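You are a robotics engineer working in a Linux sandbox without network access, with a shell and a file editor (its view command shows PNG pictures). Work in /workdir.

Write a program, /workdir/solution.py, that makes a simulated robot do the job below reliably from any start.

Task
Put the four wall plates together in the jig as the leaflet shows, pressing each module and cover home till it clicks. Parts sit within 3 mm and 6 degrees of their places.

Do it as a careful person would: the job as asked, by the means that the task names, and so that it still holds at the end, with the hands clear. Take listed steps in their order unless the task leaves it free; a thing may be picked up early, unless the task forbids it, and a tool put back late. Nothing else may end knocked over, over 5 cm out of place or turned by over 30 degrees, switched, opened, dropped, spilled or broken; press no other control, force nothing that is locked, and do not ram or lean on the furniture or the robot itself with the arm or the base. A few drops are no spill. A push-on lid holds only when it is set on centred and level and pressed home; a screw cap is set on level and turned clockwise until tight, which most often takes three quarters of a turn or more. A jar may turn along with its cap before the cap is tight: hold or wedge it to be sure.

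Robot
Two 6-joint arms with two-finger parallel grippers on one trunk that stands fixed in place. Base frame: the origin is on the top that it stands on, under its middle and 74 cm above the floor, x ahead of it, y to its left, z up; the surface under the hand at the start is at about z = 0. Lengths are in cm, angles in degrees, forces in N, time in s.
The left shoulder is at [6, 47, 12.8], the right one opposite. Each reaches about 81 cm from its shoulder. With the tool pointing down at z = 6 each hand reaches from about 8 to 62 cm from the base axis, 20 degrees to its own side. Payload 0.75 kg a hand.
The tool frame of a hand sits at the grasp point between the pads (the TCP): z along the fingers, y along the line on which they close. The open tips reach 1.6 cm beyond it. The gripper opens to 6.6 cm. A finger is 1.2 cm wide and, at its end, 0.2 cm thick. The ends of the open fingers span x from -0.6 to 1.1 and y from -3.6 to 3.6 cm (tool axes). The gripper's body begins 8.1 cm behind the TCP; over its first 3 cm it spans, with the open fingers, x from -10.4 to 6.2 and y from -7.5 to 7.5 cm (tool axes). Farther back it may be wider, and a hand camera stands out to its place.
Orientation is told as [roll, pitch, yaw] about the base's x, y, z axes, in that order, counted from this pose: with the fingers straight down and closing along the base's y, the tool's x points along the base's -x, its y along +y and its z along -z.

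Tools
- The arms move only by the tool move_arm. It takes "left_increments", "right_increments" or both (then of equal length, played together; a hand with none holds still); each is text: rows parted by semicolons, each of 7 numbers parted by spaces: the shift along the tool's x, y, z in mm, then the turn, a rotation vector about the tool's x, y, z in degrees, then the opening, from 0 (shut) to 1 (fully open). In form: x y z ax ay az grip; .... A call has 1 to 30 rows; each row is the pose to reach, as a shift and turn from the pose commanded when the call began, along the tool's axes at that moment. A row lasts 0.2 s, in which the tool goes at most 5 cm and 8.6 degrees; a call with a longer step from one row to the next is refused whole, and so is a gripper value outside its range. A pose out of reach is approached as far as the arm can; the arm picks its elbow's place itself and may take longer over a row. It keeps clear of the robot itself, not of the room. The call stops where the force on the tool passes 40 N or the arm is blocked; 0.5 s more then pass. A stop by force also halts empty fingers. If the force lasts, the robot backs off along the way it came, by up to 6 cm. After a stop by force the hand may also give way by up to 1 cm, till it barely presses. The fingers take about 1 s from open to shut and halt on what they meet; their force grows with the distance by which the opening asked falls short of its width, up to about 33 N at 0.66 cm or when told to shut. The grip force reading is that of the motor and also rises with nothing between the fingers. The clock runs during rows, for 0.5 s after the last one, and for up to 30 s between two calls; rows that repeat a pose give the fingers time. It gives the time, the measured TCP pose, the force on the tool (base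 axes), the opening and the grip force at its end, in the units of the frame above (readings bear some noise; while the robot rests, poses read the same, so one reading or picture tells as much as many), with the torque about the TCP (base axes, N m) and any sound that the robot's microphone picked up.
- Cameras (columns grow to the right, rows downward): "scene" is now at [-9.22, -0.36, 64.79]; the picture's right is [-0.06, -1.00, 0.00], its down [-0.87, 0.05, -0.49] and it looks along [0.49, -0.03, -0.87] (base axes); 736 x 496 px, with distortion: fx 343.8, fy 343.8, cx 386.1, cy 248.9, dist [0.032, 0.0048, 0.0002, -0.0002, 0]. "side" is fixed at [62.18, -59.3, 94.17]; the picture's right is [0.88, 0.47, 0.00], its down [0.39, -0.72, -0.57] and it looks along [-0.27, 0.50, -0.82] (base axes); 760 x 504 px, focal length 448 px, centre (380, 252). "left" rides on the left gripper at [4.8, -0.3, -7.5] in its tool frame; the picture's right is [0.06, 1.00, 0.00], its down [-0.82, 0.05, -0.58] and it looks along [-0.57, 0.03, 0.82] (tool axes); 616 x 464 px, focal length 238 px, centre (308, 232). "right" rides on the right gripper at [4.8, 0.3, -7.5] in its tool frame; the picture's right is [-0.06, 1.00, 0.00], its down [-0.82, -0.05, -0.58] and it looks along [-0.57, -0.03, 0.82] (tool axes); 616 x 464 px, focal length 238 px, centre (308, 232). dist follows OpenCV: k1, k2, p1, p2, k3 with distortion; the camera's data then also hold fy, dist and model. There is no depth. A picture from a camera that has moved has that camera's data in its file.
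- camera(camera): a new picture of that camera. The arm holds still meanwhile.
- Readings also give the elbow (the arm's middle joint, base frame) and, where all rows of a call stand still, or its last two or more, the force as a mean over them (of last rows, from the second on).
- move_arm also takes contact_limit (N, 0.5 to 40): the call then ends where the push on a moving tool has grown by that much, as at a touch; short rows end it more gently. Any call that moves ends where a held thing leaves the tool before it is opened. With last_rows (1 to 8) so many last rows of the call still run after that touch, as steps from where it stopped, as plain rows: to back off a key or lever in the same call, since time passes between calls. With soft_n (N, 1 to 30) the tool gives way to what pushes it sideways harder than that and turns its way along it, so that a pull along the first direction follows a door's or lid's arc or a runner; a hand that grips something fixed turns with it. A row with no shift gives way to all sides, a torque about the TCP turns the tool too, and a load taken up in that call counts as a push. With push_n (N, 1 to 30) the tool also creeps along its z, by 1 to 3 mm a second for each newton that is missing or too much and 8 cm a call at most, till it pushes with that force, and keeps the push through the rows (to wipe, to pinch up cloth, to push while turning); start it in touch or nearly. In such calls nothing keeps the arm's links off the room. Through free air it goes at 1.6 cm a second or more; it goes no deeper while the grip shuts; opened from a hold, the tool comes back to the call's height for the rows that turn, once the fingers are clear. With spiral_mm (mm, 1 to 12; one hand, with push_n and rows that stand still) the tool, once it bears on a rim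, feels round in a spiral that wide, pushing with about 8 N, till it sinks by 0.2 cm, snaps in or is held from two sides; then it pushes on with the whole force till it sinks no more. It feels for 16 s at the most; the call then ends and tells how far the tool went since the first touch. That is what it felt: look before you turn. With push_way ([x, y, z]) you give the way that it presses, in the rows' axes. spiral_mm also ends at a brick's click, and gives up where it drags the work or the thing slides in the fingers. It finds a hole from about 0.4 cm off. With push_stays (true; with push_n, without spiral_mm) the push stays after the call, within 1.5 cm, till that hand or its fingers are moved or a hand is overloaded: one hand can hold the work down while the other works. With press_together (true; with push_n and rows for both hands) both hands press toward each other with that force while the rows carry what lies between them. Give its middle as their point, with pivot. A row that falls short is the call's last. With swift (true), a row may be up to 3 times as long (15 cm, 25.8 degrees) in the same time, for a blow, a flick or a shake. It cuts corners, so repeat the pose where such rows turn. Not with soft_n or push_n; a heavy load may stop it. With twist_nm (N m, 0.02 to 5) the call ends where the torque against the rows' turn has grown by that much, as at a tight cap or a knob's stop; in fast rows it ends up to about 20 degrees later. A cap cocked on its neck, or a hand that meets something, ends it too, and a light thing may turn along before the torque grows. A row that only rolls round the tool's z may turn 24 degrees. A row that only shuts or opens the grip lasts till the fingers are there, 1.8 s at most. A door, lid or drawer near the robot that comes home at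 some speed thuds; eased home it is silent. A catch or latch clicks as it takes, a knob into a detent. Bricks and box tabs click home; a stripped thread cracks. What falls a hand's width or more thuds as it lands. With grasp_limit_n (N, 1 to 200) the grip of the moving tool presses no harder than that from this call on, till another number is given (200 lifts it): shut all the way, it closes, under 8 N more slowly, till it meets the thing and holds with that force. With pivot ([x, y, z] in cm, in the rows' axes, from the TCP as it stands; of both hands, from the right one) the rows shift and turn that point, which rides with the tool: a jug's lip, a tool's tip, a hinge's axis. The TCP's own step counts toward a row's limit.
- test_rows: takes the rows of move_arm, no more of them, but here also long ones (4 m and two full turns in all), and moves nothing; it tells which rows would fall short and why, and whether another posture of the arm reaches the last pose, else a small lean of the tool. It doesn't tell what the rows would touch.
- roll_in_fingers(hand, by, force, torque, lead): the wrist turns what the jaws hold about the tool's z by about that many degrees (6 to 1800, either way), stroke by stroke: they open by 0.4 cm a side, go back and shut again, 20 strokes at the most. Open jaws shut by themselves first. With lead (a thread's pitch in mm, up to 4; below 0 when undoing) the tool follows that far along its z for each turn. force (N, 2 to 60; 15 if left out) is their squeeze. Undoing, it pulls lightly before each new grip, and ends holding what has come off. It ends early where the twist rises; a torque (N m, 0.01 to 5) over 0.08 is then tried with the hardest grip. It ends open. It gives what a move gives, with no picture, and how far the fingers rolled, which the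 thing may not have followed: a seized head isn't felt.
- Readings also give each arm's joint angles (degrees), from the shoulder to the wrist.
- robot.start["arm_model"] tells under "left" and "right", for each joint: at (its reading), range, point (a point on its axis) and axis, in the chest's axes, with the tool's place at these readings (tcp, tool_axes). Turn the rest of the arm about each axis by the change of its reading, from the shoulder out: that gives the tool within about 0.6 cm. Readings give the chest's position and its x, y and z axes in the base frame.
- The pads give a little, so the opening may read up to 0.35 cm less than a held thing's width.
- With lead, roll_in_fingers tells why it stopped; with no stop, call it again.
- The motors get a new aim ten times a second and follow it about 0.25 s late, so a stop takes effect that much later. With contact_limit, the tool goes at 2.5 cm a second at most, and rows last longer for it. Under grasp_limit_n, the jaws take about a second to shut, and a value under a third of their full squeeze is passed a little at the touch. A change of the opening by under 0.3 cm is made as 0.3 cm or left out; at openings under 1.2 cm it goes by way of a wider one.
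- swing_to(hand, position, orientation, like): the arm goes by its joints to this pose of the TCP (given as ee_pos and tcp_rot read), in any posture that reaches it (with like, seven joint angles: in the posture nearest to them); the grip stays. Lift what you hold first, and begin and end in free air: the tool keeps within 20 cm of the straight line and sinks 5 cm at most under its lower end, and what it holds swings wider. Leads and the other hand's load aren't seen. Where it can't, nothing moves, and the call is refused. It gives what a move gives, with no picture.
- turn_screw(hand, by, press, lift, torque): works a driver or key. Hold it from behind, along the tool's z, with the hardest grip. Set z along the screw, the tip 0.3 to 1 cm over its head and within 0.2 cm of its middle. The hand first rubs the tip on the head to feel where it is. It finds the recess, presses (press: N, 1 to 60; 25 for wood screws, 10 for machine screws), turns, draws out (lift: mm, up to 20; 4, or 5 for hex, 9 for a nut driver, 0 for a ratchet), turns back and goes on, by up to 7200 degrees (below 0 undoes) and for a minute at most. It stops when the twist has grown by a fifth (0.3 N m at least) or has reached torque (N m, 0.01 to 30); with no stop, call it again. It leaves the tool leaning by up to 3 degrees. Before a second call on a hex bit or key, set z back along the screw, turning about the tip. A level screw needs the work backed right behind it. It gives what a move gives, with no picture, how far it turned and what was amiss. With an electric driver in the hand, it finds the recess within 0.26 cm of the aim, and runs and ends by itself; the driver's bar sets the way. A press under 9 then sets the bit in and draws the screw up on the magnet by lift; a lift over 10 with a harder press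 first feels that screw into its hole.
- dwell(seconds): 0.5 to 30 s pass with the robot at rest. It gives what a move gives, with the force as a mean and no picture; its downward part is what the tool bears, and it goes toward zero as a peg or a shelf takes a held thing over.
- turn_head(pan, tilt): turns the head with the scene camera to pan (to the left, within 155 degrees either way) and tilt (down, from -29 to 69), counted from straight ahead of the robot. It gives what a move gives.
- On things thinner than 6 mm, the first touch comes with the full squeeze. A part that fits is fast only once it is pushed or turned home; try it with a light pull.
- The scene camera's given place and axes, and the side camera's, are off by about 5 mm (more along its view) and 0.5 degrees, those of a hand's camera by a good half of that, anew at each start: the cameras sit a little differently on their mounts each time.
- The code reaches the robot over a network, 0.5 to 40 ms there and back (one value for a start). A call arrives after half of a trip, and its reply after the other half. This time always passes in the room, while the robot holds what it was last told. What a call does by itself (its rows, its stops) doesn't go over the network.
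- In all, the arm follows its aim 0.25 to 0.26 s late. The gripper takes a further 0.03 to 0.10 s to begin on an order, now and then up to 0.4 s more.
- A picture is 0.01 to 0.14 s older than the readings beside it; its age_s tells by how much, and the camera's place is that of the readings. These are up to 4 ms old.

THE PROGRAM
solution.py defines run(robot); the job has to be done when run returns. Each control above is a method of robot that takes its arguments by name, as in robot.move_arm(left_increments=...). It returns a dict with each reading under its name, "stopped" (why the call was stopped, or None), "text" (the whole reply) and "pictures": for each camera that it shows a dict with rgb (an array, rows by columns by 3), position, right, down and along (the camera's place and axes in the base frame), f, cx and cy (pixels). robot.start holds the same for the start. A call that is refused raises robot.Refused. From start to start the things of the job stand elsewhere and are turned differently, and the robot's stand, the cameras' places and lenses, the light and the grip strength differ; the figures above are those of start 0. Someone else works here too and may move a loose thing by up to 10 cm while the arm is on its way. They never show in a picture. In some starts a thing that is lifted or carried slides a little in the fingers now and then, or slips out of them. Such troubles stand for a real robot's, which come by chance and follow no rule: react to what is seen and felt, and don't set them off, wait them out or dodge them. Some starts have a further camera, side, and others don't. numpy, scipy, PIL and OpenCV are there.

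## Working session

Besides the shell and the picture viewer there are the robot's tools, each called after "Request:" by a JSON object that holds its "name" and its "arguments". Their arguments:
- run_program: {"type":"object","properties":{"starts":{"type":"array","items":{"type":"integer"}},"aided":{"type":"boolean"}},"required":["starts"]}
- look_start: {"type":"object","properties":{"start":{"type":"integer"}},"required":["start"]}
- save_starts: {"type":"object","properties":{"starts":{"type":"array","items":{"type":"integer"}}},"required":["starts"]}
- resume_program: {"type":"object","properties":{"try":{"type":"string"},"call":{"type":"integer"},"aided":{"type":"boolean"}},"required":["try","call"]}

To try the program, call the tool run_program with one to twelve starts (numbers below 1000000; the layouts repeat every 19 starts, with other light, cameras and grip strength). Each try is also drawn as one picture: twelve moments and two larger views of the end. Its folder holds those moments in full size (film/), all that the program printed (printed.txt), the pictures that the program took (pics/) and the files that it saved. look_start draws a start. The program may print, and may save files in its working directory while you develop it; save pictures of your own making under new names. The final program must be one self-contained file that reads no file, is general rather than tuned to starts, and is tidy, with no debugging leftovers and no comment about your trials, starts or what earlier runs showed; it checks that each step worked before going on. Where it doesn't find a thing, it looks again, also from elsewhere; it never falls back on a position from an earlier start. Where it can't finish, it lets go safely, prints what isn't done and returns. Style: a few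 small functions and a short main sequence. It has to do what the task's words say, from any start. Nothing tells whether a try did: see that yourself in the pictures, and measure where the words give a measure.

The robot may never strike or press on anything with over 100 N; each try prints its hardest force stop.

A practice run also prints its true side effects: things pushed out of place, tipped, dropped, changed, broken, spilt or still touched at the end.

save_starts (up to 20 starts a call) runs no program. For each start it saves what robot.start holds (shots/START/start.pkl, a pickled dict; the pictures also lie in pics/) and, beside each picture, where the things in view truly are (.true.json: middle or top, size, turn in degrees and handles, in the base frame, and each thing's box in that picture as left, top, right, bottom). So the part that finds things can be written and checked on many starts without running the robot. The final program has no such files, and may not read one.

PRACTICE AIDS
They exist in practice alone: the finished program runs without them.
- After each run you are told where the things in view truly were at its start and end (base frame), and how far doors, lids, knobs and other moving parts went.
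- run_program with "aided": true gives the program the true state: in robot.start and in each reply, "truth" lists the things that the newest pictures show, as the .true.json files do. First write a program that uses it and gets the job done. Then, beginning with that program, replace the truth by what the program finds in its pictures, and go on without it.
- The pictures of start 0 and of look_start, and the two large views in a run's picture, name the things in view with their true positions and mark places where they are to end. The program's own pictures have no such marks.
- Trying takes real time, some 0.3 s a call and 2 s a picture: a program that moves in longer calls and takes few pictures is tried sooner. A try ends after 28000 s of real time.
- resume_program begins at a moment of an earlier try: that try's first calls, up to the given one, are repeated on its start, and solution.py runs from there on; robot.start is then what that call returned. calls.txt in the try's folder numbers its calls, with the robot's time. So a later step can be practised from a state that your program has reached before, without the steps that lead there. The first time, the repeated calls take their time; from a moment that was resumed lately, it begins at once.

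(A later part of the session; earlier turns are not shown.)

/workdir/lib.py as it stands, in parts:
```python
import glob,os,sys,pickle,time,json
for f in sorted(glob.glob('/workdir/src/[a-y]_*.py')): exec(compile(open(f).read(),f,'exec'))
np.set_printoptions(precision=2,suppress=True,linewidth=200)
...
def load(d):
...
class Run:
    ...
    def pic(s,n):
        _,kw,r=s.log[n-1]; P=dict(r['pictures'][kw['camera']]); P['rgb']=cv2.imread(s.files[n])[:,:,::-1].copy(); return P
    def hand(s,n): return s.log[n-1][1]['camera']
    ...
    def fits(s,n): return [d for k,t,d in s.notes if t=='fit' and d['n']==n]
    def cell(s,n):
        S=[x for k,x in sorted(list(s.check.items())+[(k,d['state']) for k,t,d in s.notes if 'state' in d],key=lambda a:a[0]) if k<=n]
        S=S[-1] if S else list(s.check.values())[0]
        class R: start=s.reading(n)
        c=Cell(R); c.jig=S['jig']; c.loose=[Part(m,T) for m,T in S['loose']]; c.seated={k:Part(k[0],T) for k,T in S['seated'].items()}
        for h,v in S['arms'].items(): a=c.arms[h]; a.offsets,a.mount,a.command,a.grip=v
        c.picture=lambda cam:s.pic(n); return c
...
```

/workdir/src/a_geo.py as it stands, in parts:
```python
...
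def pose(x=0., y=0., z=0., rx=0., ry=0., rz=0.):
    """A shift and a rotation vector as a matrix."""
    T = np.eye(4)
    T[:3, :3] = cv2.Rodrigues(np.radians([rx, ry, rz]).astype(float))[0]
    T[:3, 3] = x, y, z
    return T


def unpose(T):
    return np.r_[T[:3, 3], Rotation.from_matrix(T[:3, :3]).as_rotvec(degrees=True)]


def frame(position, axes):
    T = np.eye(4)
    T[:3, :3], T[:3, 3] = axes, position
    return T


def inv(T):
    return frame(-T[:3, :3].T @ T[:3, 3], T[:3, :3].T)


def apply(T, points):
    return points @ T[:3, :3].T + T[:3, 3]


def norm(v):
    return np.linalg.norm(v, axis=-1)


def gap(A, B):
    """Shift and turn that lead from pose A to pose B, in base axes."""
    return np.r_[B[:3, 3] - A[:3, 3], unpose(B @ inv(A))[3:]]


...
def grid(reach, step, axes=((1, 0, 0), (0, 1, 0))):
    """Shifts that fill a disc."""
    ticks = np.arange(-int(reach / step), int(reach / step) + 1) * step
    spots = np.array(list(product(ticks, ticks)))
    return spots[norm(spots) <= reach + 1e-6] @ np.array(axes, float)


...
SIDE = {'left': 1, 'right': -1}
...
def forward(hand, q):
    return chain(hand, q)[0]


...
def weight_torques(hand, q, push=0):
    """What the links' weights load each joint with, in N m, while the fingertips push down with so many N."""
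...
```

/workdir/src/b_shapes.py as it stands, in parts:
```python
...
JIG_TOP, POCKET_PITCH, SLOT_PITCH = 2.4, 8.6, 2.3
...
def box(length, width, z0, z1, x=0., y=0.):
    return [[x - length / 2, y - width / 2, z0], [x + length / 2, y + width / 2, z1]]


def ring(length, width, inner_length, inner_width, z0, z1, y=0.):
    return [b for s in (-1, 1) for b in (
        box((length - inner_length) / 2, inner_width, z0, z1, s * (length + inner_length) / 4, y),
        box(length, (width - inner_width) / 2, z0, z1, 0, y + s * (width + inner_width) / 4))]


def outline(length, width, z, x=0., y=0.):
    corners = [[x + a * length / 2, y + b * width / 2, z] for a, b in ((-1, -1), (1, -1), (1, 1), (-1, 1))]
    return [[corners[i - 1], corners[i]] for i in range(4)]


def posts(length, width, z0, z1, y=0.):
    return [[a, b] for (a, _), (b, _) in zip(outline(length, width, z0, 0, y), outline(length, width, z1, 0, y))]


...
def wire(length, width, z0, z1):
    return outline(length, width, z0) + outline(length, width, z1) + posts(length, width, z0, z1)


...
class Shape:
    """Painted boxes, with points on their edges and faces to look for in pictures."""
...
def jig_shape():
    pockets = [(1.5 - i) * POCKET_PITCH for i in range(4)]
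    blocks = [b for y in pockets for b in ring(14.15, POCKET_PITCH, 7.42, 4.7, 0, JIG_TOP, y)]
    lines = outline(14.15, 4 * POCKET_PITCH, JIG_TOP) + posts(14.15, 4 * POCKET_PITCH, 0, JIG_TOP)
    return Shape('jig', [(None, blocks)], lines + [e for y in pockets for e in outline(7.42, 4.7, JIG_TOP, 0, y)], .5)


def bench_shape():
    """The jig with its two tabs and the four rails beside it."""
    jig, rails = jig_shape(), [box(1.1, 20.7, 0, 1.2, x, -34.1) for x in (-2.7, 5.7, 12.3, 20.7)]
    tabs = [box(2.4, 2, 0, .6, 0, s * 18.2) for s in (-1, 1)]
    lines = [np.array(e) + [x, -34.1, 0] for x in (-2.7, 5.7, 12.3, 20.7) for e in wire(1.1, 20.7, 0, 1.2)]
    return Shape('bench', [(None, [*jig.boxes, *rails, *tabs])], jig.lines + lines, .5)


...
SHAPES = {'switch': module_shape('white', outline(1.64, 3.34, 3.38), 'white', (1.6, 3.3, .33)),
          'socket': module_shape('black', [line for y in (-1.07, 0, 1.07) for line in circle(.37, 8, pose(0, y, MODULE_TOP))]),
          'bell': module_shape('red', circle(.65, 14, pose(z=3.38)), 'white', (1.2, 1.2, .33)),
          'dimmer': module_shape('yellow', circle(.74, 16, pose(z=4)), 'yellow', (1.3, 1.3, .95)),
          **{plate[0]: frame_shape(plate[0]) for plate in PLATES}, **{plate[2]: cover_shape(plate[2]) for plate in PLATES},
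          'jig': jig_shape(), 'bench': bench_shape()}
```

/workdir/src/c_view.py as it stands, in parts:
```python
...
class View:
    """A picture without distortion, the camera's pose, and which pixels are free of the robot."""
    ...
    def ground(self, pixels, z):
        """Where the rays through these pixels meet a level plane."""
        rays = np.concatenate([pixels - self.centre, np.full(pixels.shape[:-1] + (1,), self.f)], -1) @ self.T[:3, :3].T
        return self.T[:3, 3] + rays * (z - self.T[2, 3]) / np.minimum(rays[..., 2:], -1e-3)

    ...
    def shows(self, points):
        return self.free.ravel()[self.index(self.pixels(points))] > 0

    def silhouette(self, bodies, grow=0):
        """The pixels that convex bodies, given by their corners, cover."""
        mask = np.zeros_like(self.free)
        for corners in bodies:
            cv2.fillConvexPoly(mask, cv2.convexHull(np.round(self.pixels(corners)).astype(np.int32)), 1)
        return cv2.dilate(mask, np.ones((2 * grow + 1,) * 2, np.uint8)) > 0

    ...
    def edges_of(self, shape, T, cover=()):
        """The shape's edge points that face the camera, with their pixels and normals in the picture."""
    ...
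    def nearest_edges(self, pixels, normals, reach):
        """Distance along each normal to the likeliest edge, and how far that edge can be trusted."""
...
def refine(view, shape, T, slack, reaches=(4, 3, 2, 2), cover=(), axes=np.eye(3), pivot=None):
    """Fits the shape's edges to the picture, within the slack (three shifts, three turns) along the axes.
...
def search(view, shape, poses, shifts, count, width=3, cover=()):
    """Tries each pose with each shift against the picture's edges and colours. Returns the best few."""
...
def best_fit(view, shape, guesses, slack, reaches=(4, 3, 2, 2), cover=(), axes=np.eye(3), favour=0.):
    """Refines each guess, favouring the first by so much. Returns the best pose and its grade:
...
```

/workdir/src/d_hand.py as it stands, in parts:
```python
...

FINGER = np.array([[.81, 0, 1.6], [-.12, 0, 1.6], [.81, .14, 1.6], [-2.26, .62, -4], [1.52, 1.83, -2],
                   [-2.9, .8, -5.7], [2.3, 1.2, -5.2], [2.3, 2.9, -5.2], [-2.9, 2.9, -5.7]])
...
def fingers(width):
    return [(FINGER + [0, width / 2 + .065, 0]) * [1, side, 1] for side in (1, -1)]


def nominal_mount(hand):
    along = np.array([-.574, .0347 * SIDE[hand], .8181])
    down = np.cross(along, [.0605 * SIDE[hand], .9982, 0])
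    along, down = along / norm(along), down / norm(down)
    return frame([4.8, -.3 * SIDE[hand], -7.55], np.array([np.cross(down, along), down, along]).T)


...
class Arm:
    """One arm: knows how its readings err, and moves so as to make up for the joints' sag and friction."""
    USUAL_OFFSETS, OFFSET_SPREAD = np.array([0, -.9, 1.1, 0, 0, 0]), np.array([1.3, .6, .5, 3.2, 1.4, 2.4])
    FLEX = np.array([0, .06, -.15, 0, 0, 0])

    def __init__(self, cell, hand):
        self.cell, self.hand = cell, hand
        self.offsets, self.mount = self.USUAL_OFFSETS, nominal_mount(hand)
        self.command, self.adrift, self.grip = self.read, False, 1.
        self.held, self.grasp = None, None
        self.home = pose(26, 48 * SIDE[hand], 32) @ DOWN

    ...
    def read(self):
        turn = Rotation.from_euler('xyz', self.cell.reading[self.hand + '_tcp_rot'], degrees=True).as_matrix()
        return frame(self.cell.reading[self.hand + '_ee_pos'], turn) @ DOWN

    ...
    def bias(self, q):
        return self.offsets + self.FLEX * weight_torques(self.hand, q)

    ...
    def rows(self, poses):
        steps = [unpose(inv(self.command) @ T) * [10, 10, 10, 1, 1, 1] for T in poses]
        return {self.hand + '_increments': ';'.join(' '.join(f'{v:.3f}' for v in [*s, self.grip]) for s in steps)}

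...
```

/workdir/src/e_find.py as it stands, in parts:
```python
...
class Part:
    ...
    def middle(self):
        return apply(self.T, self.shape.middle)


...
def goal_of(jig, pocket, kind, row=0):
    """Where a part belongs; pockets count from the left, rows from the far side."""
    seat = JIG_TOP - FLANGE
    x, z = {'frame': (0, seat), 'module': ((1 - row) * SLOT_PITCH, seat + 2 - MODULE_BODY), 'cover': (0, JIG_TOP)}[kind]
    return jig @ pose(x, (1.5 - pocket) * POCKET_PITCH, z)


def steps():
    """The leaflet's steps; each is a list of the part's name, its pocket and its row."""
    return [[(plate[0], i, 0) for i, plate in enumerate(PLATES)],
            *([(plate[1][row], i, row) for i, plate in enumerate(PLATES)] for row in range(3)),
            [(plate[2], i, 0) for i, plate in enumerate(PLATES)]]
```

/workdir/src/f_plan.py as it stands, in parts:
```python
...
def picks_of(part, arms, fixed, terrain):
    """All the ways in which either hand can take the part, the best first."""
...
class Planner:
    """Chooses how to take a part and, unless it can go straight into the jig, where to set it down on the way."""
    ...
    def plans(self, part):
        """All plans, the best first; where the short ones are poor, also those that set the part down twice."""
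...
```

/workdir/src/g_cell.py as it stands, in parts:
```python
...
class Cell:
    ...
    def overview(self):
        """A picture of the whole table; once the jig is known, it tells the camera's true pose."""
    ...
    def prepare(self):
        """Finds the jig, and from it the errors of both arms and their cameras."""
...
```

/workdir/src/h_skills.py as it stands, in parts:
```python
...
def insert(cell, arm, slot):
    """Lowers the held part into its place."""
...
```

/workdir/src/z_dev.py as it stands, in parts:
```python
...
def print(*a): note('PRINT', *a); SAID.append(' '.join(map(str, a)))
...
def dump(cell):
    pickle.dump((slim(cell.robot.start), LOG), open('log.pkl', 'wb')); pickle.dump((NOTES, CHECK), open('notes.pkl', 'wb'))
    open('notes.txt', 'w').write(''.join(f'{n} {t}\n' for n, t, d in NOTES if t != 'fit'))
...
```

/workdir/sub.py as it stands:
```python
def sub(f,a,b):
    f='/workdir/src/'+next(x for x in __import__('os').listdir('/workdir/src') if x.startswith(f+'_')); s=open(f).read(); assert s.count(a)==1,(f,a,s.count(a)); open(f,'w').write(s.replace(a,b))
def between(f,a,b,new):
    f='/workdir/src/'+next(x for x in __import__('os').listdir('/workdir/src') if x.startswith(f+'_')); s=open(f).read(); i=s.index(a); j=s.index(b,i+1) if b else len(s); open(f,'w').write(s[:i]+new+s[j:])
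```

View /workdir/tmp/a.png

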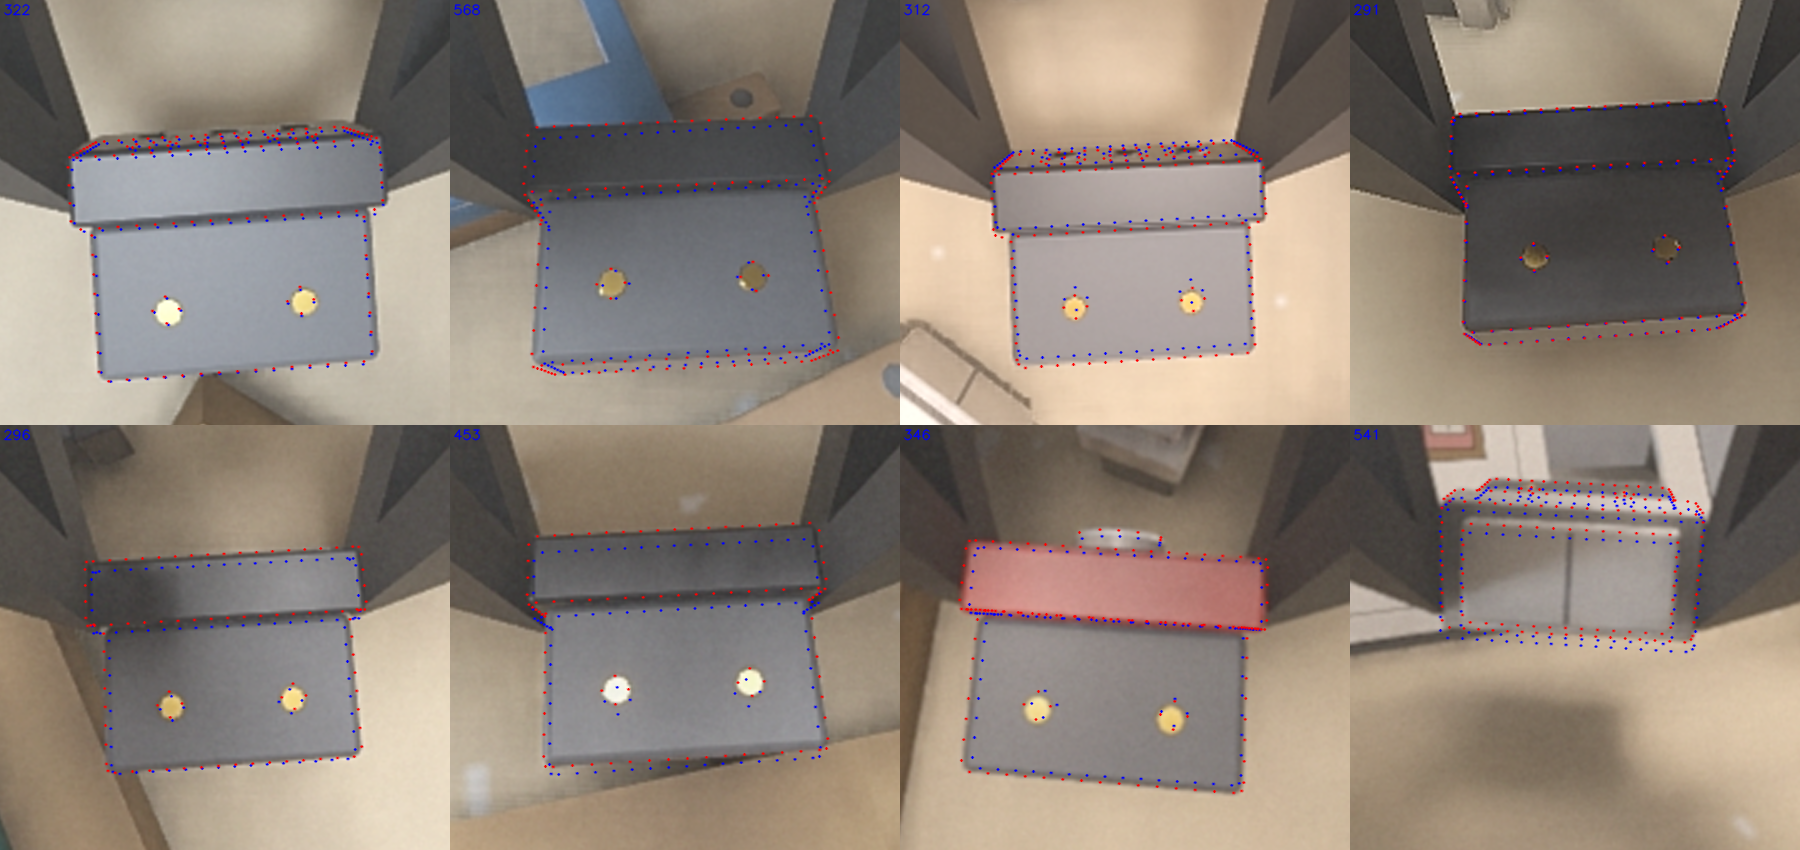

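```bash
cd /workdir && cat > /tmp/t1.py <<'EOF'
import sys; sys.path.insert(0,'/workdir')
from lib import *
R=Run('009_1902')
tr=[r['truth'] for n,k,r in R.log if n=='camera' and k['camera']=='scene' and 'truth' in r]
for t in tr[-1]: print({k:v for k,v in t.items() if k not in('box',)})
for r in ['009_1901','009_1902','009_1904','009_1907','009_1908','009_1909','009_1910']:
    R=Run(r); tr=[(i,x['truth']) for i,(n,k,x) in enumerate(R.log) if n=='camera' and k['camera']=='scene' and 'truth' in x]
    i,t=tr[-1]; c=R.cell(i)
    F=sorted([x for x in t if 'frame' in x['name']],key=lambda x:-x['centre'][1])
    print(r,unpose(c.jig)[[0,1,5]],[np.round(np.array(x['centre'])-c.jig[:3,3],2).tolist() for x in F])
EOF
python3 /tmp/t1.py
```

```text
{'name': 'grey module frame', 'centre': [30.0, 6.3, 2.2], 'size': [5.2, 9.8, 2.0], 'yaw': 90.0, 'tilt': 0, 'foot_top_z': [1.2, 3.2]}
{'name': 'orange module frame', 'centre': [30.1, -2.2, 2.2], 'size': [5.2, 9.8, 2.0], 'yaw': 90.0, 'tilt': 0, 'foot_top_z': [1.2, 3.2]}
{'name': 'teal module frame', 'centre': [29.9, -10.7, 2.2], 'size': [5.2, 9.8, 2.0], 'yaw': -90.0, 'tilt': 0, 'foot_top_z': [1.2, 3.2]}
{'name': 'purple module frame', 'centre': [30.0, -19.3, 2.2], 'size': [5.2, 9.8, 2.0], 'yaw': -90.0, 'tilt': 0, 'foot_top_z': [1.2, 3.2]}
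{'name': 'white switch module', 'centre': [27.7, -19.2, 2.8], 'size': [4.2, 2.2, 3.4], 'yaw': 90.0, 'tilt': 0, 'foot_top_z': [1.1, 4.5]}
{'name': 'red bell module', 'centre': [30.0, 6.3, 2.8], 'size': [4.2, 2.2, 3.4], 'yaw': 90.0, 'tilt': 0, 'foot_top_z': [1.1, 4.5]}
{'name': 'white switch module', 'centre': [27.7, 6.3, 2.8], 'size': [4.2, 2.2, 3.4], 'yaw': -90.0, 'tilt': 0, 'foot_top_z': [1.1, 4.5]}
{'name': 'white cover plate', 'centre': [30.0, 6.3, 3.1], 'size': [6.0, 11.0, 1.2], 'yaw': 90.0, 'tilt': 0, 'foot_top_z': [2.5, 3.7]}
{'name': 'yellow dimmer module', 'centre': [32.4, -2.2, 3.1], 'size': [4.2, 2.2, 4.0], 'yaw': -90.0, 'tilt': 0, 'foot_top_z': [1.1, 5.1]}
{'name': 'black socket module', 'centre': [30.1, -2.2, 2.6], 'size': [4.2, 2.2, 3.1], 'yaw': -90.0, 'tilt': 0, 'foot_top_z': [1.1, 4.2]}
{'name': 'yellow dimmer module', 'centre': [27.8, -2.2, 3.1], 'size': [4.2, 2.2, 4.0], 'yaw': 90.0, 'tilt': 0, 'foot_top_z': [1.1, 5.1]}
{'name': 'green cover plate', 'centre': [30.1, -2.2, 3.1], 'size': [6.0, 11.0, 1.2], 'yaw': -90.0, 'tilt': 0, 'foot_top_z': [2.5, 3.7]}
{'name': 'black socket module', 'centre': [32.2, -10.7, 2.6], 'size': [4.2, 2.2, 3.1], 'yaw': -90.0, 'tilt': 0, 'foot_top_z': [1.1, 4.2]}
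{'name': 'white switch module', 'centre': [32.3, 6.2, 2.8], 'size': [4.2, 2.2, 3.4], 'yaw': -90.0, 'tilt': 0, 'foot_top_z': [1.1, 4.5]}
{'name': 'black socket module', 'centre': [27.6, -10.7, 2.6], 'size': [4.2, 2.2, 3.1], 'yaw': 90.0, 'tilt': 0, 'foot_top_z': [1.1, 4.2]}
{'name': 'blue cover plate', 'centre': [29.9, -10.7, 3.1], 'size': [6.0, 11.0, 1.2], 'yaw': -90.0, 'tilt': 0, 'foot_top_z': [2.5, 3.7]}
009_1901 [30.13 -6.29  0.03] [[-0.03, 12.49, 2.2], [-0.23, 3.99, 2.2], [-0.23, -4.51, 2.2], [-0.03, -13.01, 2.2]]
009_1902 [29.68 -6.65 -0.01] [[0.32, 12.95, 2.2], [0.42, 4.45, 2.2], [0.22, -4.05, 2.2], [0.32, -12.65, 2.2]]
009_1904 [29.56 -6.74  0.1 ] [[0.54, 12.94, 2.2], [0.44, 4.54, 2.2], [0.44, -3.96, 2.2], [0.54, -12.56, 2.2]]
009_1907 [30.25 -6.32  0.03] [[-0.25, 12.62, 2.2], [-0.25, 4.12, 2.2], [-0.15, -4.38, 2.2], [-0.25, -12.88, 2.2]]
009_1908 [29.73 -6.7  -0.76] [[0.37, 12.9, 2.2], [0.37, 4.5, 2.2], [0.17, -4.0, 2.2], [0.27, -12.5, 2.2]]
009_1909 [25.53 -1.42  0.05] [[-0.43, 12.62, 2.2], [-0.43, 4.12, 2.2], [-0.43, -4.28, 2.2], [-0.43, -12.78, 2.2]]
009_1910 [29.25 -1.68  0.28] [[0.85, 12.98, 2.2], [0.85, 4.48, 2.2], [0.85, -4.02, 2.2], [0.75, -12.62, 2.2]]
```

```bash
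cd /workdir && cat > /tmp/c1.py <<'EOF'
import sys,glob; sys.path.insert(0,'/workdir')
import numpy as np
src=open('/workdir/lib.py').read()
if sys.argv[1]=='new':
    src=src.replace("open(f).read()","open(f).read().replace('2.4, 8.6, 2.3','2.4, 8.5, 2.3').replace('14.15','14').replace('7.42, 4.7','7.35, 4.65')")
exec(src)
class Replay:
    Refused=KeyError
    def __init__(s,R): s.R=R; s.k=0; s.start=R.start
    def __getattr__(s,name):
        def call(**kw):
            n,k,r=s.R.log[s.k]; s.k+=1; assert n==name,(n,name)
            if n=='camera': r=dict(r,pictures={k['camera']:s.R.pic(s.k)})
            return r
        return call
for r in sys.argv[2:]:
    R=Run(r); c=Cell(Replay(R)); S=[]
    cal=c.calibrate
    c.calibrate=lambda s:(S.extend(s),cal(s))
    c.prepare()
    G=np.array([gap(forward(arm.hand,q+arm.bias(q)),c.jig@cam@inv(arm.mount)) for arm,q,cam in S])
    print(r,len(S),unpose(c.jig)[[0,1,5]],'rms',np.sqrt((G**2).mean(0)),'mean z %.2f'%G[:,2].mean(),*[a.offsets for a in c.arms.values()])
EOF
(python3 /tmp/c1.py old 009_1901 009_1902 009_1904 009_1907 009_1910 > /tmp/o1 &  python3 /tmp/c1.py new 009_1901 009_1902 009_1904 009_1907 009_1910 > /tmp/o2; wait); cat /tmp/o1; echo; cat /tmp/o2
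```

```text
009_1901 16 [30.13 -6.29  0.03] rms [0.04 0.06 0.04 0.16 0.21 0.14] mean z -0.00 [-0.81 -0.85  1.08  2.42 -0.89  0.18] [-0.61 -1.39  1.17  3.19 -1.32 -4.27]
009_1902 16 [29.68 -6.65 -0.01] rms [0.05 0.05 0.04 0.2  0.25 0.09] mean z -0.00 [ 0.57 -0.9   1.18 -1.78  0.38  3.  ] [-0.82 -0.9   1.14  2.38  0.65 -2.49]
009_1904 13 [29.56 -6.74  0.1 ] rms [0.05 0.06 0.03 0.15 0.16 0.07] mean z 0.00 [ 2.89 -1.21  1.18 -7.31  1.67  1.55] [ 0.32 -0.99  1.3  -0.69  0.51 -0.88]
009_1907 16 [30.25 -6.32  0.03] rms [0.09 0.07 0.05 0.06 0.16 0.07] mean z 0.00 [ 0.57 -1.12  1.18 -0.9  -0.4  -2.  ] [-1.38 -1.03  1.33  4.31 -1.35 -0.03]
009_1910 16 [29.25 -1.68  0.28] rms [0.04 0.06 0.04 0.14 0.2  0.06] mean z 0.01 [-0.06 -0.78  0.81 -0.56  1.66  1.37] [ 1.55 -0.72  0.98 -3.39  0.58 -1.27]

009_1901 16 [30.14 -6.2   0.04] rms [0.05 0.13 0.04 0.17 0.21 0.15] mean z -0.01 [-0.81 -0.59  1.02  2.45 -1.04  0.16] [-0.57 -1.13  1.12  3.16 -1.52 -4.26]
009_1902 16 [29.74 -6.55  0.03] rms [0.07 0.1  0.03 0.22 0.22 0.11] mean z -0.01 [ 0.58 -0.61  1.13 -1.75  0.15  2.99] [-0.77 -0.5   0.91  2.31  0.52 -2.48]
009_1904 13 [29.61 -6.65  0.03] rms [0.06 0.07 0.03 0.21 0.15 0.08] mean z -0.01 [ 2.83 -0.75  0.88 -7.24  1.62  1.57] [ 0.33 -0.64  1.12 -0.73  0.36 -0.79]
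009_1907 16 [30.31 -6.28  0.09] rms [0.09 0.08 0.03 0.1  0.15 0.09] mean z -0.01 [ 0.54 -0.75  0.98 -0.86 -0.55 -2.11] [-1.39 -0.72  1.24  4.25 -1.54 -0.12]
009_1910 16 [29.3  -1.68  0.33] rms [0.06 0.09 0.04 0.13 0.24 0.05] mean z -0.01 [-0.12 -0.46  0.68 -0.48  1.46  1.27] [ 1.53 -0.37  0.82 -3.42  0.45 -1.34]
```

```bash
cd /workdir && cat > /tmp/c2.py <<'EOF'
import sys; sys.path.insert(0,'/workdir')
from lib import *
V=[]
for r in ['009_1901','009_1902','009_1907','009_1910']:
    R=Run(r)
    for n in [k for k in R.files if k<38 and R.hand(k)!='scene']:
        F=[f for f in R.fits(n) if f['name']=='jig']
        if F and F[0]['grade']>.8:
            v=View(R.pic(n),F[0]['cam'],True); arm=R.cell(n).arms[R.hand(n)]; tool=F[0]['cam']@inv(arm.mount)
            v.free[v.silhouette([apply(tool,f) for f in fingers(6.6)],6)]=0; V.append((v,F[0]['T']))
print(len(V))
def make(p):
    L,W,P,l,w=p; pk=[(1.5-i)*P for i in range(4)]
    return Shape('jig',[(None,[box(W,L,0,2.39)])],outline(W,L,2.4)+[e for y in pk for e in outline(l,w,2.4,0,y)],.5)
p=np.array([34.4,14.15,8.6,7.42,4.7])
for it in range(3):
    sh=make(p); rows=[]
    for k,(v,T) in enumerate(V):
        T,met=refine(v,sh,T,(2,2,2,8,8,8),(3,2,2)); V[k]=(v,T)
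        pts,px,nr=v.edges_of(sh,T); keep=v.shows(pts); pts,px,nr=pts[keep],px[keep],nr[keep]
        off,tr=v.nearest_edges(px,nr,3); loc=apply(inv(T),pts); move=(v.ground(px+off[:,None]*nr,0)*0)
        vv=View(v.picture,inv(T)@v.T); q=vv.ground(px+off[:,None]*nr,2.4)
        rows.append(np.c_[loc[:,:2],q[:,:2],tr][tr>.8])
    A=np.concatenate(rows); L,W,P,l,w=p
    med=lambda m,c:np.median(A[m,2+c])
    xs=[med(abs(A[:,0]-s)<1e-3,0) for s in(-W/2,W/2,-l/2,l/2)]
    ys=[med(abs(A[:,1]-s)<1e-3,1) for s in [-L/2,L/2]+[(1.5-i)*P+s*w/2 for i in range(4) for s in(1,-1)]]
    print(np.array(xs),np.array(ys)); y=np.array(ys[2:]).reshape(4,2)
    p=np.array([ys[1]-ys[0],xs[1]-xs[0],-np.diff(y.mean(1)).mean(),xs[3]-xs[2],(y[:,0]-y[:,1]).mean()]); p*=8.5/p[2]; print(p)
EOF
python3 /tmp/c2.py
```

```text
63
[-7.08  7.08 -3.71  3.7 ] [-17.2   17.2   15.24  10.56   6.64   1.96  -1.96  -6.64 -10.56 -15.24]
[34.01 13.99  8.5   7.32  4.63]
[-7.    7.   -3.66  3.66] [-17.01  17.    15.06  10.44   6.56   1.93  -1.94  -6.56 -10.43 -15.06]
[34.01 13.99  8.5   7.32  4.63]
[-7.    7.   -3.66  3.66] [-17.01  17.    15.06  10.44   6.56   1.93  -1.94  -6.56 -10.43 -15.06]
[34.01 13.99  8.5   7.32  4.63]
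```

```bash
cd /workdir && python3 - <<'EOF'
from sub import *
sub('b','2.4, 8.6, 2.3','2.4, 8.5, 2.3')
sub('b',"ring(14.15, POCKET_PITCH, 7.42, 4.7, 0, JIG_TOP, y)","ring(14, POCKET_PITCH, 7.32, 4.63, 0, JIG_TOP, y)")
sub('b',"outline(14.15, 4 * POCKET_PITCH, JIG_TOP) + posts(14.15,","outline(14, 4 * POCKET_PITCH, JIG_TOP) + posts(14,")
sub('b',"outline(7.42, 4.7,","outline(7.32, 4.63,")
EOF
cat > /tmp/c3.py <<'EOF'
import sys; sys.path.insert(0,'/workdir')
from lib import *
class Replay:
    Refused=KeyError
    def __init__(s,R): s.R=R; s.k=0; s.start=R.start
    def __getattr__(s,name):
        def call(**kw):
            n,k,r=s.R.log[s.k]; s.k+=1; assert n==name,(n,name)
            if n=='camera': r=dict(r,pictures={k['camera']:s.R.pic(s.k)})
            return r
        return call
out=[]
for r in sys.argv[2:]:
    R=Run(r); c=Cell(Replay(R)); S=[]
    c.calibrate=lambda s:S.extend(s)
    c.prepare()
    t=[x['truth'] for n,k,x in R.log if n=='camera' and k['camera']=='scene' and 'truth' in x][-1]
    F=[x['centre'] for x in t if 'frame' in x['name'] and abs(x['centre'][2]-2.2)<.05]
    out.append(dict(r=r,S=[(a.hand,q,cam) for a,q,cam in S],mounts={h:a.mount for h,a in c.arms.items()},seen=c.jig,true=np.mean(F,0) if len(F)==4 else None))
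pickle.dump(out,open(sys.argv[1],'wb'))
EOF
python3 /tmp/c3.py /tmp/c3a.pkl 009_1901 009_1902 009_1904 009_1906 & python3 /tmp/c3.py /tmp/c3b.pkl 009_1907 009_1908 009_1909 009_1910; wait
cat > /tmp/c4.py <<'EOF'
import sys; sys.path.insert(0,'/workdir')
from lib import *
D=pickle.load(open('/tmp/c3a.pkl','rb'))+pickle.load(open('/tmp/c3b.pkl','rb'))
def solve(d,g,fix=False):
    def mis(x,raw=False):
        jig=pose(*x[:2],rz=x[2]); G=[]
        for h,q,cam in d['S']:
            o=Arm.USUAL_OFFSETS+x[3:].reshape(2,6)[int(h=='right')]*Arm.OFFSET_SPREAD
            w=weight_torques(h,q)
            T=forward(h,q+o+(Arm.FLEX+[0,g[3],g[4],g[5],g[6],0])*w)@pose(z=g[0]); T[1,3]+=g[7]*SIDE[h]
            G.append(gap(T,jig@cam@inv(d['mounts'][h]@pose(z=g[1])@pose(y=g[2]))))
        if raw: return np.array(G)
        return np.r_[np.ravel(G/np.repeat([.05,.15],3)),x[3:],gap(d['seen'],jig)[[0,1,5]]/[.5,.5,.3]]
    s=least_squares(mis,d.get('x',np.r_[unpose(d['seen'])[[0,1,5]],np.zeros(12)]),loss='soft_l1'); d['x']=s.x
    return s.cost,mis(s.x,True),s.x
def total(g): 
    R=[solve(d,g) for d in D]; G=np.concatenate([r[1] for r in R]); return sum(r[0] for r in R),np.sqrt((G**2).mean(0)),R
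c,rms,R=total(np.zeros(8)); print(c,rms)
G=np.array([r[1] for r in R if len(r[1])==16]); print(G.mean(0))
for d,r in zip(D,R): print(d['r'],r[2][:2]-(d['true'][:2] if d['true'] is not None else np.nan),d['seen'][:2,3]-(d['true'][:2] if d['true'] is not None else np.nan))
print(np.mean([Arm.USUAL_OFFSETS+r[2][3:].reshape(2,6)*Arm.OFFSET_SPREAD for r in R],(0,1)))
for i,v in [(0,.2),(1,.2),(2,.2),(3,.05),(4,.1),(5,.5),(6,.5),(7,.2)]:
    for s in (1,-1):
        g=np.zeros(8); g[i]=s*v; c,rms,_=total(g); print(i,s*v,'%.0f'%c,rms)
EOF
python3 /tmp/c4.py
```

```text
387.54301518456674 [0.07 0.1  0.04 0.18 0.2  0.12]
[[ 0.    0.03 -0.   -0.02 -0.03 -0.01]
 [ 0.02  0.05 -0.04 -0.1  -0.24 -0.02]
 [ 0.04 -0.05 -0.02 -0.04  0.13  0.05]
 [ 0.02  0.07  0.03 -0.15 -0.04  0.01]
 [ 0.01  0.04  0.    0.04 -0.08 -0.13]
 [ 0.02 -0.23 -0.01 -0.06  0.15 -0.16]
 [-0.01 -0.08 -0.06 -0.1   0.1   0.01]
 [-0.14  0.02  0.01  0.02 -0.05  0.09]
 [ 0.01 -0.03 -0.02  0.01 -0.04  0.02]
 [ 0.03 -0.07 -0.05 -0.04 -0.22  0.01]
 [ 0.04  0.06 -0.02  0.09  0.18  0.02]
 [-0.   -0.04  0.04  0.12 -0.02 -0.06]
 [ 0.03 -0.04  0.01  0.16 -0.01  0.09]
 [ 0.04  0.21 -0.02 -0.02  0.15  0.16]
 [-0.01  0.07 -0.06  0.09 -0.01 -0.01]
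 [-0.13 -0.03  0.01  0.08 -0.24 -0.09]]
009_1901 [0.13 0.35] [-0.04  0.33]
009_1902 [-0.29 -0.08] [-0.34 -0.02]
009_1904 [-0.46 -0.16] [-1.14  0.41]
009_1906 [nan nan] [nan nan]
009_1907 [0.27 0.17] [0.2  0.72]
009_1908 [-0.32 -0.12] [-0.28 -0.38]
009_1909 [0.47 0.09] [-0.16 -0.05]
009_1910 [-0.8  -0.21] [0.13 0.  ]
[-0.3  -0.52  0.88  0.82 -0.38 -0.25]
0 0.2 339 [0.08 0.06 0.04 0.18 0.2  0.11]
0 -0.2 505 [0.08 0.16 0.05 0.19 0.21 0.15]
1 0.2 315 [0.06 0.06 0.04 0.17 0.2  0.11]
1 -0.2 635 [0.13 0.18 0.05 0.19 0.21 0.14]
2 0.2 479 [0.08 0.12 0.06 0.18 0.2  0.14]
2 -0.2 611 [0.16 0.13 0.06 0.17 0.2  0.11]
3 0.05 443 [0.07 0.11 0.06 0.19 0.21 0.12]
3 -0.05 378 [0.07 0.08 0.04 0.19 0.2  0.12]
4 0.1 393 [0.07 0.1  0.04 0.18 0.2  0.12]
4 -0.1 387 [0.07 0.09 0.04 0.18 0.21 0.12]
5 0.5 392 [0.07 0.1  0.04 0.18 0.2  0.12]
5 -0.5 392 [0.07 0.1  0.04 0.18 0.21 0.13]
6 0.5 393 [0.08 0.1  0.04 0.18 0.2  0.12]
6 -0.5 396 [0.07 0.1  0.04 0.18 0.22 0.13]
7 0.2 408 [0.08 0.1  0.05 0.17 0.2  0.12]
7 -0.2 439 [0.09 0.1  0.04 0.2  0.22 0.13]
```

```bash
cd /workdir && python3 - <<'EOF'
from sub import *
import numpy as np
F=np.array([[.81, 0, 1.6], [-.12, 0, 1.6], [.81, .14, 1.6], [-2.26, .62, -4], [1.52, 1.83, -2]]); t=np.array([.35,0,1.6]); print(np.round(t+.98*(F-t),2))
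sub('d','''[[.81, 0, 1.6], [-.12, 0, 1.6], [.81, .14, 1.6], [-2.26, .62, -4], [1.52, 1.83, -2],''','''[[.8, 0, 1.6], [-.11, 0, 1.6], [.8, .14, 1.6], [-2.21, .61, -3.89], [1.5, 1.79, -1.93],''')
sub('d','width / 2 + .065','width / 2')
sub('d','frame([4.8, -.3 * SIDE[hand], -7.55]','frame([4.72, -.3 * SIDE[hand], -7.38]')
sub('d','np.array([0, -.9, 1.1, 0, 0, 0])','np.array([0, -.6, .9, 0, 0, 0])')
EOF
cat >> lib.py <<'EOF'
class Replay:
    Refused=KeyError
    def __init__(s,R): s.R=R; s.k=0; s.start=R.start
    def __getattr__(s,name):
        def call(**kw):
            n,k,r=s.R.log[s.k]; s.k+=1; assert n==name,(n,name)
            if n=='camera': r=dict(r,pictures={k['camera']:s.R.pic(s.k)})
            return r
        return call
def recal(R,fresh=False):
    """Redoes the calibration with the present code, and puts it into the run's states."""
    f=R.d+'/recal.pkl'
    if fresh or not os.path.exists(f):
        c=Cell(Replay(R)); c.prepare(); pickle.dump((c.jig,{h:(a.offsets,a.mount) for h,a in c.arms.items()}),open(f,'wb'))
    jig,A=pickle.load(open(f,'rb'))
    for S in list(R.check.values())+[d['state'] for k,t,d in R.notes if 'state' in d]:
        S['jig']=jig; S['arms']={h:(*A[h],*v[2:]) for h,v in S['arms'].items()}
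        S['seated']={k:goal_of(jig,k[1],SHAPES[k[0]].kind,k[2]) for k in S['seated']}
    return R
EOF
python3 /tmp/c3.py /tmp/c3a.pkl 009_1901 009_1902 009_1904 009_1906 & python3 /tmp/c3.py /tmp/c3b.pkl 009_1907 009_1908 009_1909 009_1910; wait; sed -i 's/^G=np.array(\[r\[1\].*$//' /tmp/c4.py; python3 /tmp/c4.py
```

```text
[[ 0.8   0.    1.6 ]
 [-0.11  0.    1.6 ]
 [ 0.8   0.14  1.6 ]
 [-2.21  0.61 -3.89]
 [ 1.5   1.79 -1.93]]
293.54364626549375 [0.05 0.05 0.04 0.17 0.2  0.11]
009_1901 [0.13 0.36] [-0.04  0.33]
009_1902 [-0.33 -0.09] [-0.34 -0.02]
009_1904 [-0.52 -0.15] [-1.14  0.41]
009_1906 [nan nan] [nan nan]
009_1907 [0.23 0.18] [0.2  0.72]
009_1908 [-0.35 -0.13] [-0.28 -0.38]
009_1909 [0.43 0.1 ] [-0.16 -0.05]
009_1910 [-0.8 -0.2] [0.13 0.  ]
[-0.29 -0.72  0.86  0.82 -0.22 -0.22]
0 0.2 347 [0.08 0.08 0.03 0.18 0.2  0.12]
0 -0.2 350 [0.05 0.09 0.05 0.17 0.2  0.12]
1 0.2 464 [0.1  0.11 0.04 0.18 0.2  0.11]
1 -0.2 414 [0.09 0.1  0.04 0.17 0.21 0.12]
2 0.2 518 [0.11 0.11 0.06 0.17 0.2  0.12]
2 -0.2 449 [0.12 0.08 0.05 0.17 0.2  0.12]
3 0.05 359 [0.06 0.06 0.06 0.2  0.21 0.11]
3 -0.05 278 [0.05 0.05 0.03 0.17 0.19 0.11]
4 0.1 295 [0.05 0.05 0.04 0.17 0.2  0.11]
4 -0.1 297 [0.05 0.05 0.04 0.17 0.2  0.11]
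5 0.5 287 [0.05 0.05 0.04 0.17 0.19 0.11]
5 -0.5 309 [0.06 0.06 0.04 0.17 0.21 0.11]
6 0.5 285 [0.05 0.05 0.04 0.17 0.19 0.11]
6 -0.5 317 [0.06 0.05 0.04 0.18 0.21 0.12]
7 0.2 344 [0.07 0.06 0.05 0.19 0.2  0.11]
7 -0.2 322 [0.07 0.06 0.03 0.17 0.22 0.12]
```

```bash
cd /workdir && python3 - <<'EOF'
from sub import *
sub('d','FLEX = np.array([0, .06, -.15, 0, 0, 0])','FLEX = np.array([0, .02, -.15, .3, .3, 0])')
EOF
sed -i 's/^for i,v in.*/for i,v in []:/' /tmp/c4.py; python3 /tmp/c4.py | sed -n '1p;$p'
cat > /tmp/c5.py <<'EOF'
import sys; sys.path.insert(0,'/workdir')
from lib import *
V=[]
for r in ['009_1901','009_1902','009_1904','009_1907','009_1908','009_1909','009_1910']:
    R=Run(r); n=min(k for k in R.files if k>38 and R.hand(k)=='scene'); P=R.pic(n)
    t=[x['truth'] for _,k,x in R.log if _=='camera' and k['camera']=='scene' and 'truth' in x][-1]
    J=np.mean([x['centre'] for x in t if 'frame' in x['name']],0); J=pose(J[0],J[1])
    c=R.cell(n); c.jig=None; v=c.overview(); V.append((v,J,R.log[n-1][2]['truth'],[(p.shape,p.T) for p in c.loose]))
def make(xs,y,L,w):
    jig=jig_shape(); rails=[box(w,L,0,1.2,x,y) for x in xs]
    return Shape('bench',[(None,[*jig.boxes,*rails])],jig.lines+[np.array(e)+[x,y,0] for x in xs for e in wire(w,L,0,1.2)],.5)
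for s in (1,.994,.988,.982):
  for sy in (1,.994,.988,.982):
    sh=make(np.array([-2.7,5.7,12.3,20.7])*s,-34.1*sy,20.7*sy,1.1); out=[]
    for v,J,t,cov in V:
        rough=best_fit(v,sh,search(v,sh,[J],grid(2,.2),1,1),(1,1,.001,.01,.01,1),(3,2,2))[0]
        T,met=refine(v,sh,rough,(1,1,1,1,1,1),(2,2,2),cov,pivot=v.T[:3,3])
        out.append([met,*gap(v.T,J@inv(T)@v.T)])
    print(s,sy,'%.3f'%np.mean(out,0)[0],np.mean(out,0)[1:],np.std(out,0)[1:])
EOF
python3 /tmp/c5.py
```

```text
269.057893636307 [0.05 0.05 0.03 0.17 0.19 0.11]
[-0.29 -0.3   0.61  0.82 -0.13 -0.22]
1 1 0.858 [ 0.27 -0.16 -0.14  0.02 -0.03 -0.03] [0.43 0.3  0.34 0.07 0.14 0.25]
1 0.994 0.852 [ 0.27 -0.18 -0.14  0.04 -0.03 -0.02] [0.42 0.35 0.34 0.05 0.14 0.26]
1 0.988 0.849 [ 0.27 -0.19 -0.15  0.04 -0.03 -0.02] [0.43 0.35 0.33 0.05 0.14 0.26]
1 0.982 0.840 [ 0.27 -0.16 -0.14  0.03 -0.02 -0.03] [0.42 0.34 0.34 0.05 0.14 0.25]
0.994 1 0.857 [ 0.42 -0.21 -0.08  0.07  0.11 -0.04] [0.44 0.3  0.34 0.07 0.13 0.25]
0.994 0.994 0.853 [ 0.42 -0.26 -0.09  0.1   0.1  -0.01] [0.44 0.32 0.34 0.06 0.14 0.26]
0.994 0.988 0.847 [ 0.42 -0.25 -0.09  0.1   0.1  -0.01] [0.44 0.35 0.33 0.04 0.14 0.26]
0.994 0.982 0.841 [ 0.43 -0.26 -0.09  0.1   0.1  -0.01] [0.43 0.32 0.34 0.06 0.14 0.26]
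0.988 1 0.851 [ 0.55 -0.27 -0.03  0.13  0.21 -0.04] [0.44 0.26 0.34 0.09 0.13 0.23]
0.988 0.994 0.848 [ 0.54 -0.33 -0.04  0.16  0.2  -0.02] [0.44 0.29 0.34 0.08 0.13 0.24]
0.988 0.988 0.842 [ 0.55 -0.33 -0.04  0.16  0.2  -0.02] [0.44 0.32 0.33 0.06 0.14 0.25]
0.988 0.982 0.837 [ 0.55 -0.32 -0.04  0.16  0.2  -0.02] [0.44 0.29 0.34 0.08 0.13 0.24]
0.982 1 0.827 [ 0.58 -0.3  -0.01  0.16  0.23 -0.05] [0.42 0.26 0.36 0.12 0.09 0.2 ]
0.982 0.994 0.827 [ 0.59 -0.37 -0.02  0.21  0.24 -0.02] [0.43 0.27 0.35 0.11 0.09 0.21]
0.982 0.988 0.830 [ 0.62 -0.43 -0.01  0.25  0.27 -0.01] [0.45 0.3  0.32 0.11 0.13 0.21]
0.982 0.982 0.822 [ 0.63 -0.4  -0.01  0.23  0.27 -0.02] [0.44 0.25 0.34 0.12 0.12 0.2 ]
```

```bash
cd /workdir && python3 - <<'EOF'
from sub import *
sub('d','np.array([0, -.6, .9, 0, 0, 0])','np.array([0, -.3, .6, 0, 0, 0])')
sub('b','s * 18.2','s * 18')
EOF
cat > /tmp/p1.py <<'EOF'
import sys; sys.path.insert(0,'/workdir')
from lib import *
for r,n,name in [('009_1906',39,'grey'),('009_1907',987,'pink'),('009_1909',765,'green')]:
    R=Run(r); c=R.cell(n); part=[p for p in c.loose if p.name==name][0]
    print(r,part.middle,unpose(part.T)[3:],'jig',c.jig[:2,3])
    print([(p.name,p.middle.round(1).tolist()) for p in c.loose if p is not part and norm(p.middle-part.middle)<12])
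    slot=[s for st in steps() for s in st if s[0]==name][0]
    P=Planner(c,part,goal_of(c.jig,slot[1],part.shape.kind)); picks=picks_of(part,P.arms,P.fixed,P.terrain)
    print(len(picks),[(p.arm.hand,round(p.cost,1)) for p in picks[:5]], len(P.plans(part)))
    for i in range(n-1,n+4):
        if R.log[i][0]=='test_rows': print(i,R.log[i][2]['text'][:600])
EOF
python3 /tmp/p1.py; ls shots | head -30 | tr '\n' ' '
```

```text
009_1906 [14.65 32.12  1.  ] [-0.   -0.02 32.14] jig [29.91 -1.35]
[]
61 [('left', np.float64(1.4)), ('left', np.float64(1.4)), ('left', np.float64(1.5)), ('left', np.float64(1.5)), ('left', np.float64(1.6))] 2
39 left hand would fall short: row 24 (row 24: the arm would meet the robot's body; short by 1.6 cm and 0.0 degrees; no clear posture reaches the last pose from here; it does with the tool turned by [11.0, 10.0, -1.0] degrees about the base axes)
40 left hand would fall short: row 20 (row 20: the arm would meet the robot's body; short by 2.0 cm and 1.0 degrees; no clear posture reaches the last pose from here; it does with the tool turned by [1.0, 15.0, -1.0] degrees about the base axes)
42 left hand would fall short: row 24 (row 24: the arm would meet the robot's body; short by 1.6 cm and 0.0 degrees; no clear posture reaches the last pose from here; it does with the tool turned by [11.0, 10.0, -1.0] degrees about the base axes)
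009_1907 [ 22.72 -49.9    1.  ] [-3.69 -4.92 71.68] jig [30.25 -6.32]
[]
159 [('right', np.float64(2.1)), ('right', np.float64(2.2)), ('right', np.float64(2.4)), ('right', np.float64(2.4)), ('right', np.float64(2.4))] 4
986 right hand would fall short: row 21 (row 21: the arm would meet the robot's body; short by 2.3 cm and 1.0 degrees; no clear posture reaches the last pose from here; it does with the tool turned by [4.0, 15.0, 0.0] degrees about the base axes)
988 right hand would fall short: row 19 (row 19: the arm would meet the robot's body; short by 2.8 cm and 1.0 degrees; no clear posture reaches the last pose from here; it does with the tool turned by [-8.0, 13.0, -1.0] degrees about the base axes)
989 right hand would fall short: row 21 (row 21: the arm would meet the robot's body; short by 2.5 cm and 1.0 degrees; no clear posture reaches the last pose from here; it does with the tool turned by [4.0, 15.0, 0.0] degrees about the base axes)
990 right hand would fall short: row 19 (row 19: the arm would meet the robot's body; short by 2.6 cm and 1.0 degrees; no clear posture reaches the last pose from here; it does with the tool turned by [-8.0, 13.0, -1.0] degrees about the base axes)
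009_1909 [ 10.19 -31.11   0.62] [-1.22  1.11 -4.74] jig [25.53 -1.42]
[]
75 [('right', np.float64(1.2)), ('right', np.float64(1.4)), ('right', np.float64(1.4)), ('right', np.float64(1.6)), ('right', np.float64(1.6))] 2
764 right hand would fall short: row 19 (row 19: the arm would meet the robot's body; short by 2.0 cm and 0.0 degrees; no clear posture reaches the last pose from here; it does with the tool turned by [-15.0, 1.0, 0.0] degrees about the base axes)
766 right hand would fall short: row 19 (row 19: the arm would meet the robot's body; short by 2.6 cm and 0.0 degrees; no clear posture reaches the last pose from here; it does with the tool turned by [-15.0, 1.0, 0.0] degrees about the base axes)
767 right hand would fall short: row 19 (row 19: the arm would meet the robot's body; short by 2.0 cm and 0.0 degrees; no clear posture reaches the last pose from here; it does with the tool turned by [-15.0, 1.0, 0.0] degrees about the base axes)
0 1 10 11 12 13 14 15 16 17 18 2 3 4 5 6 7 8 9 
```

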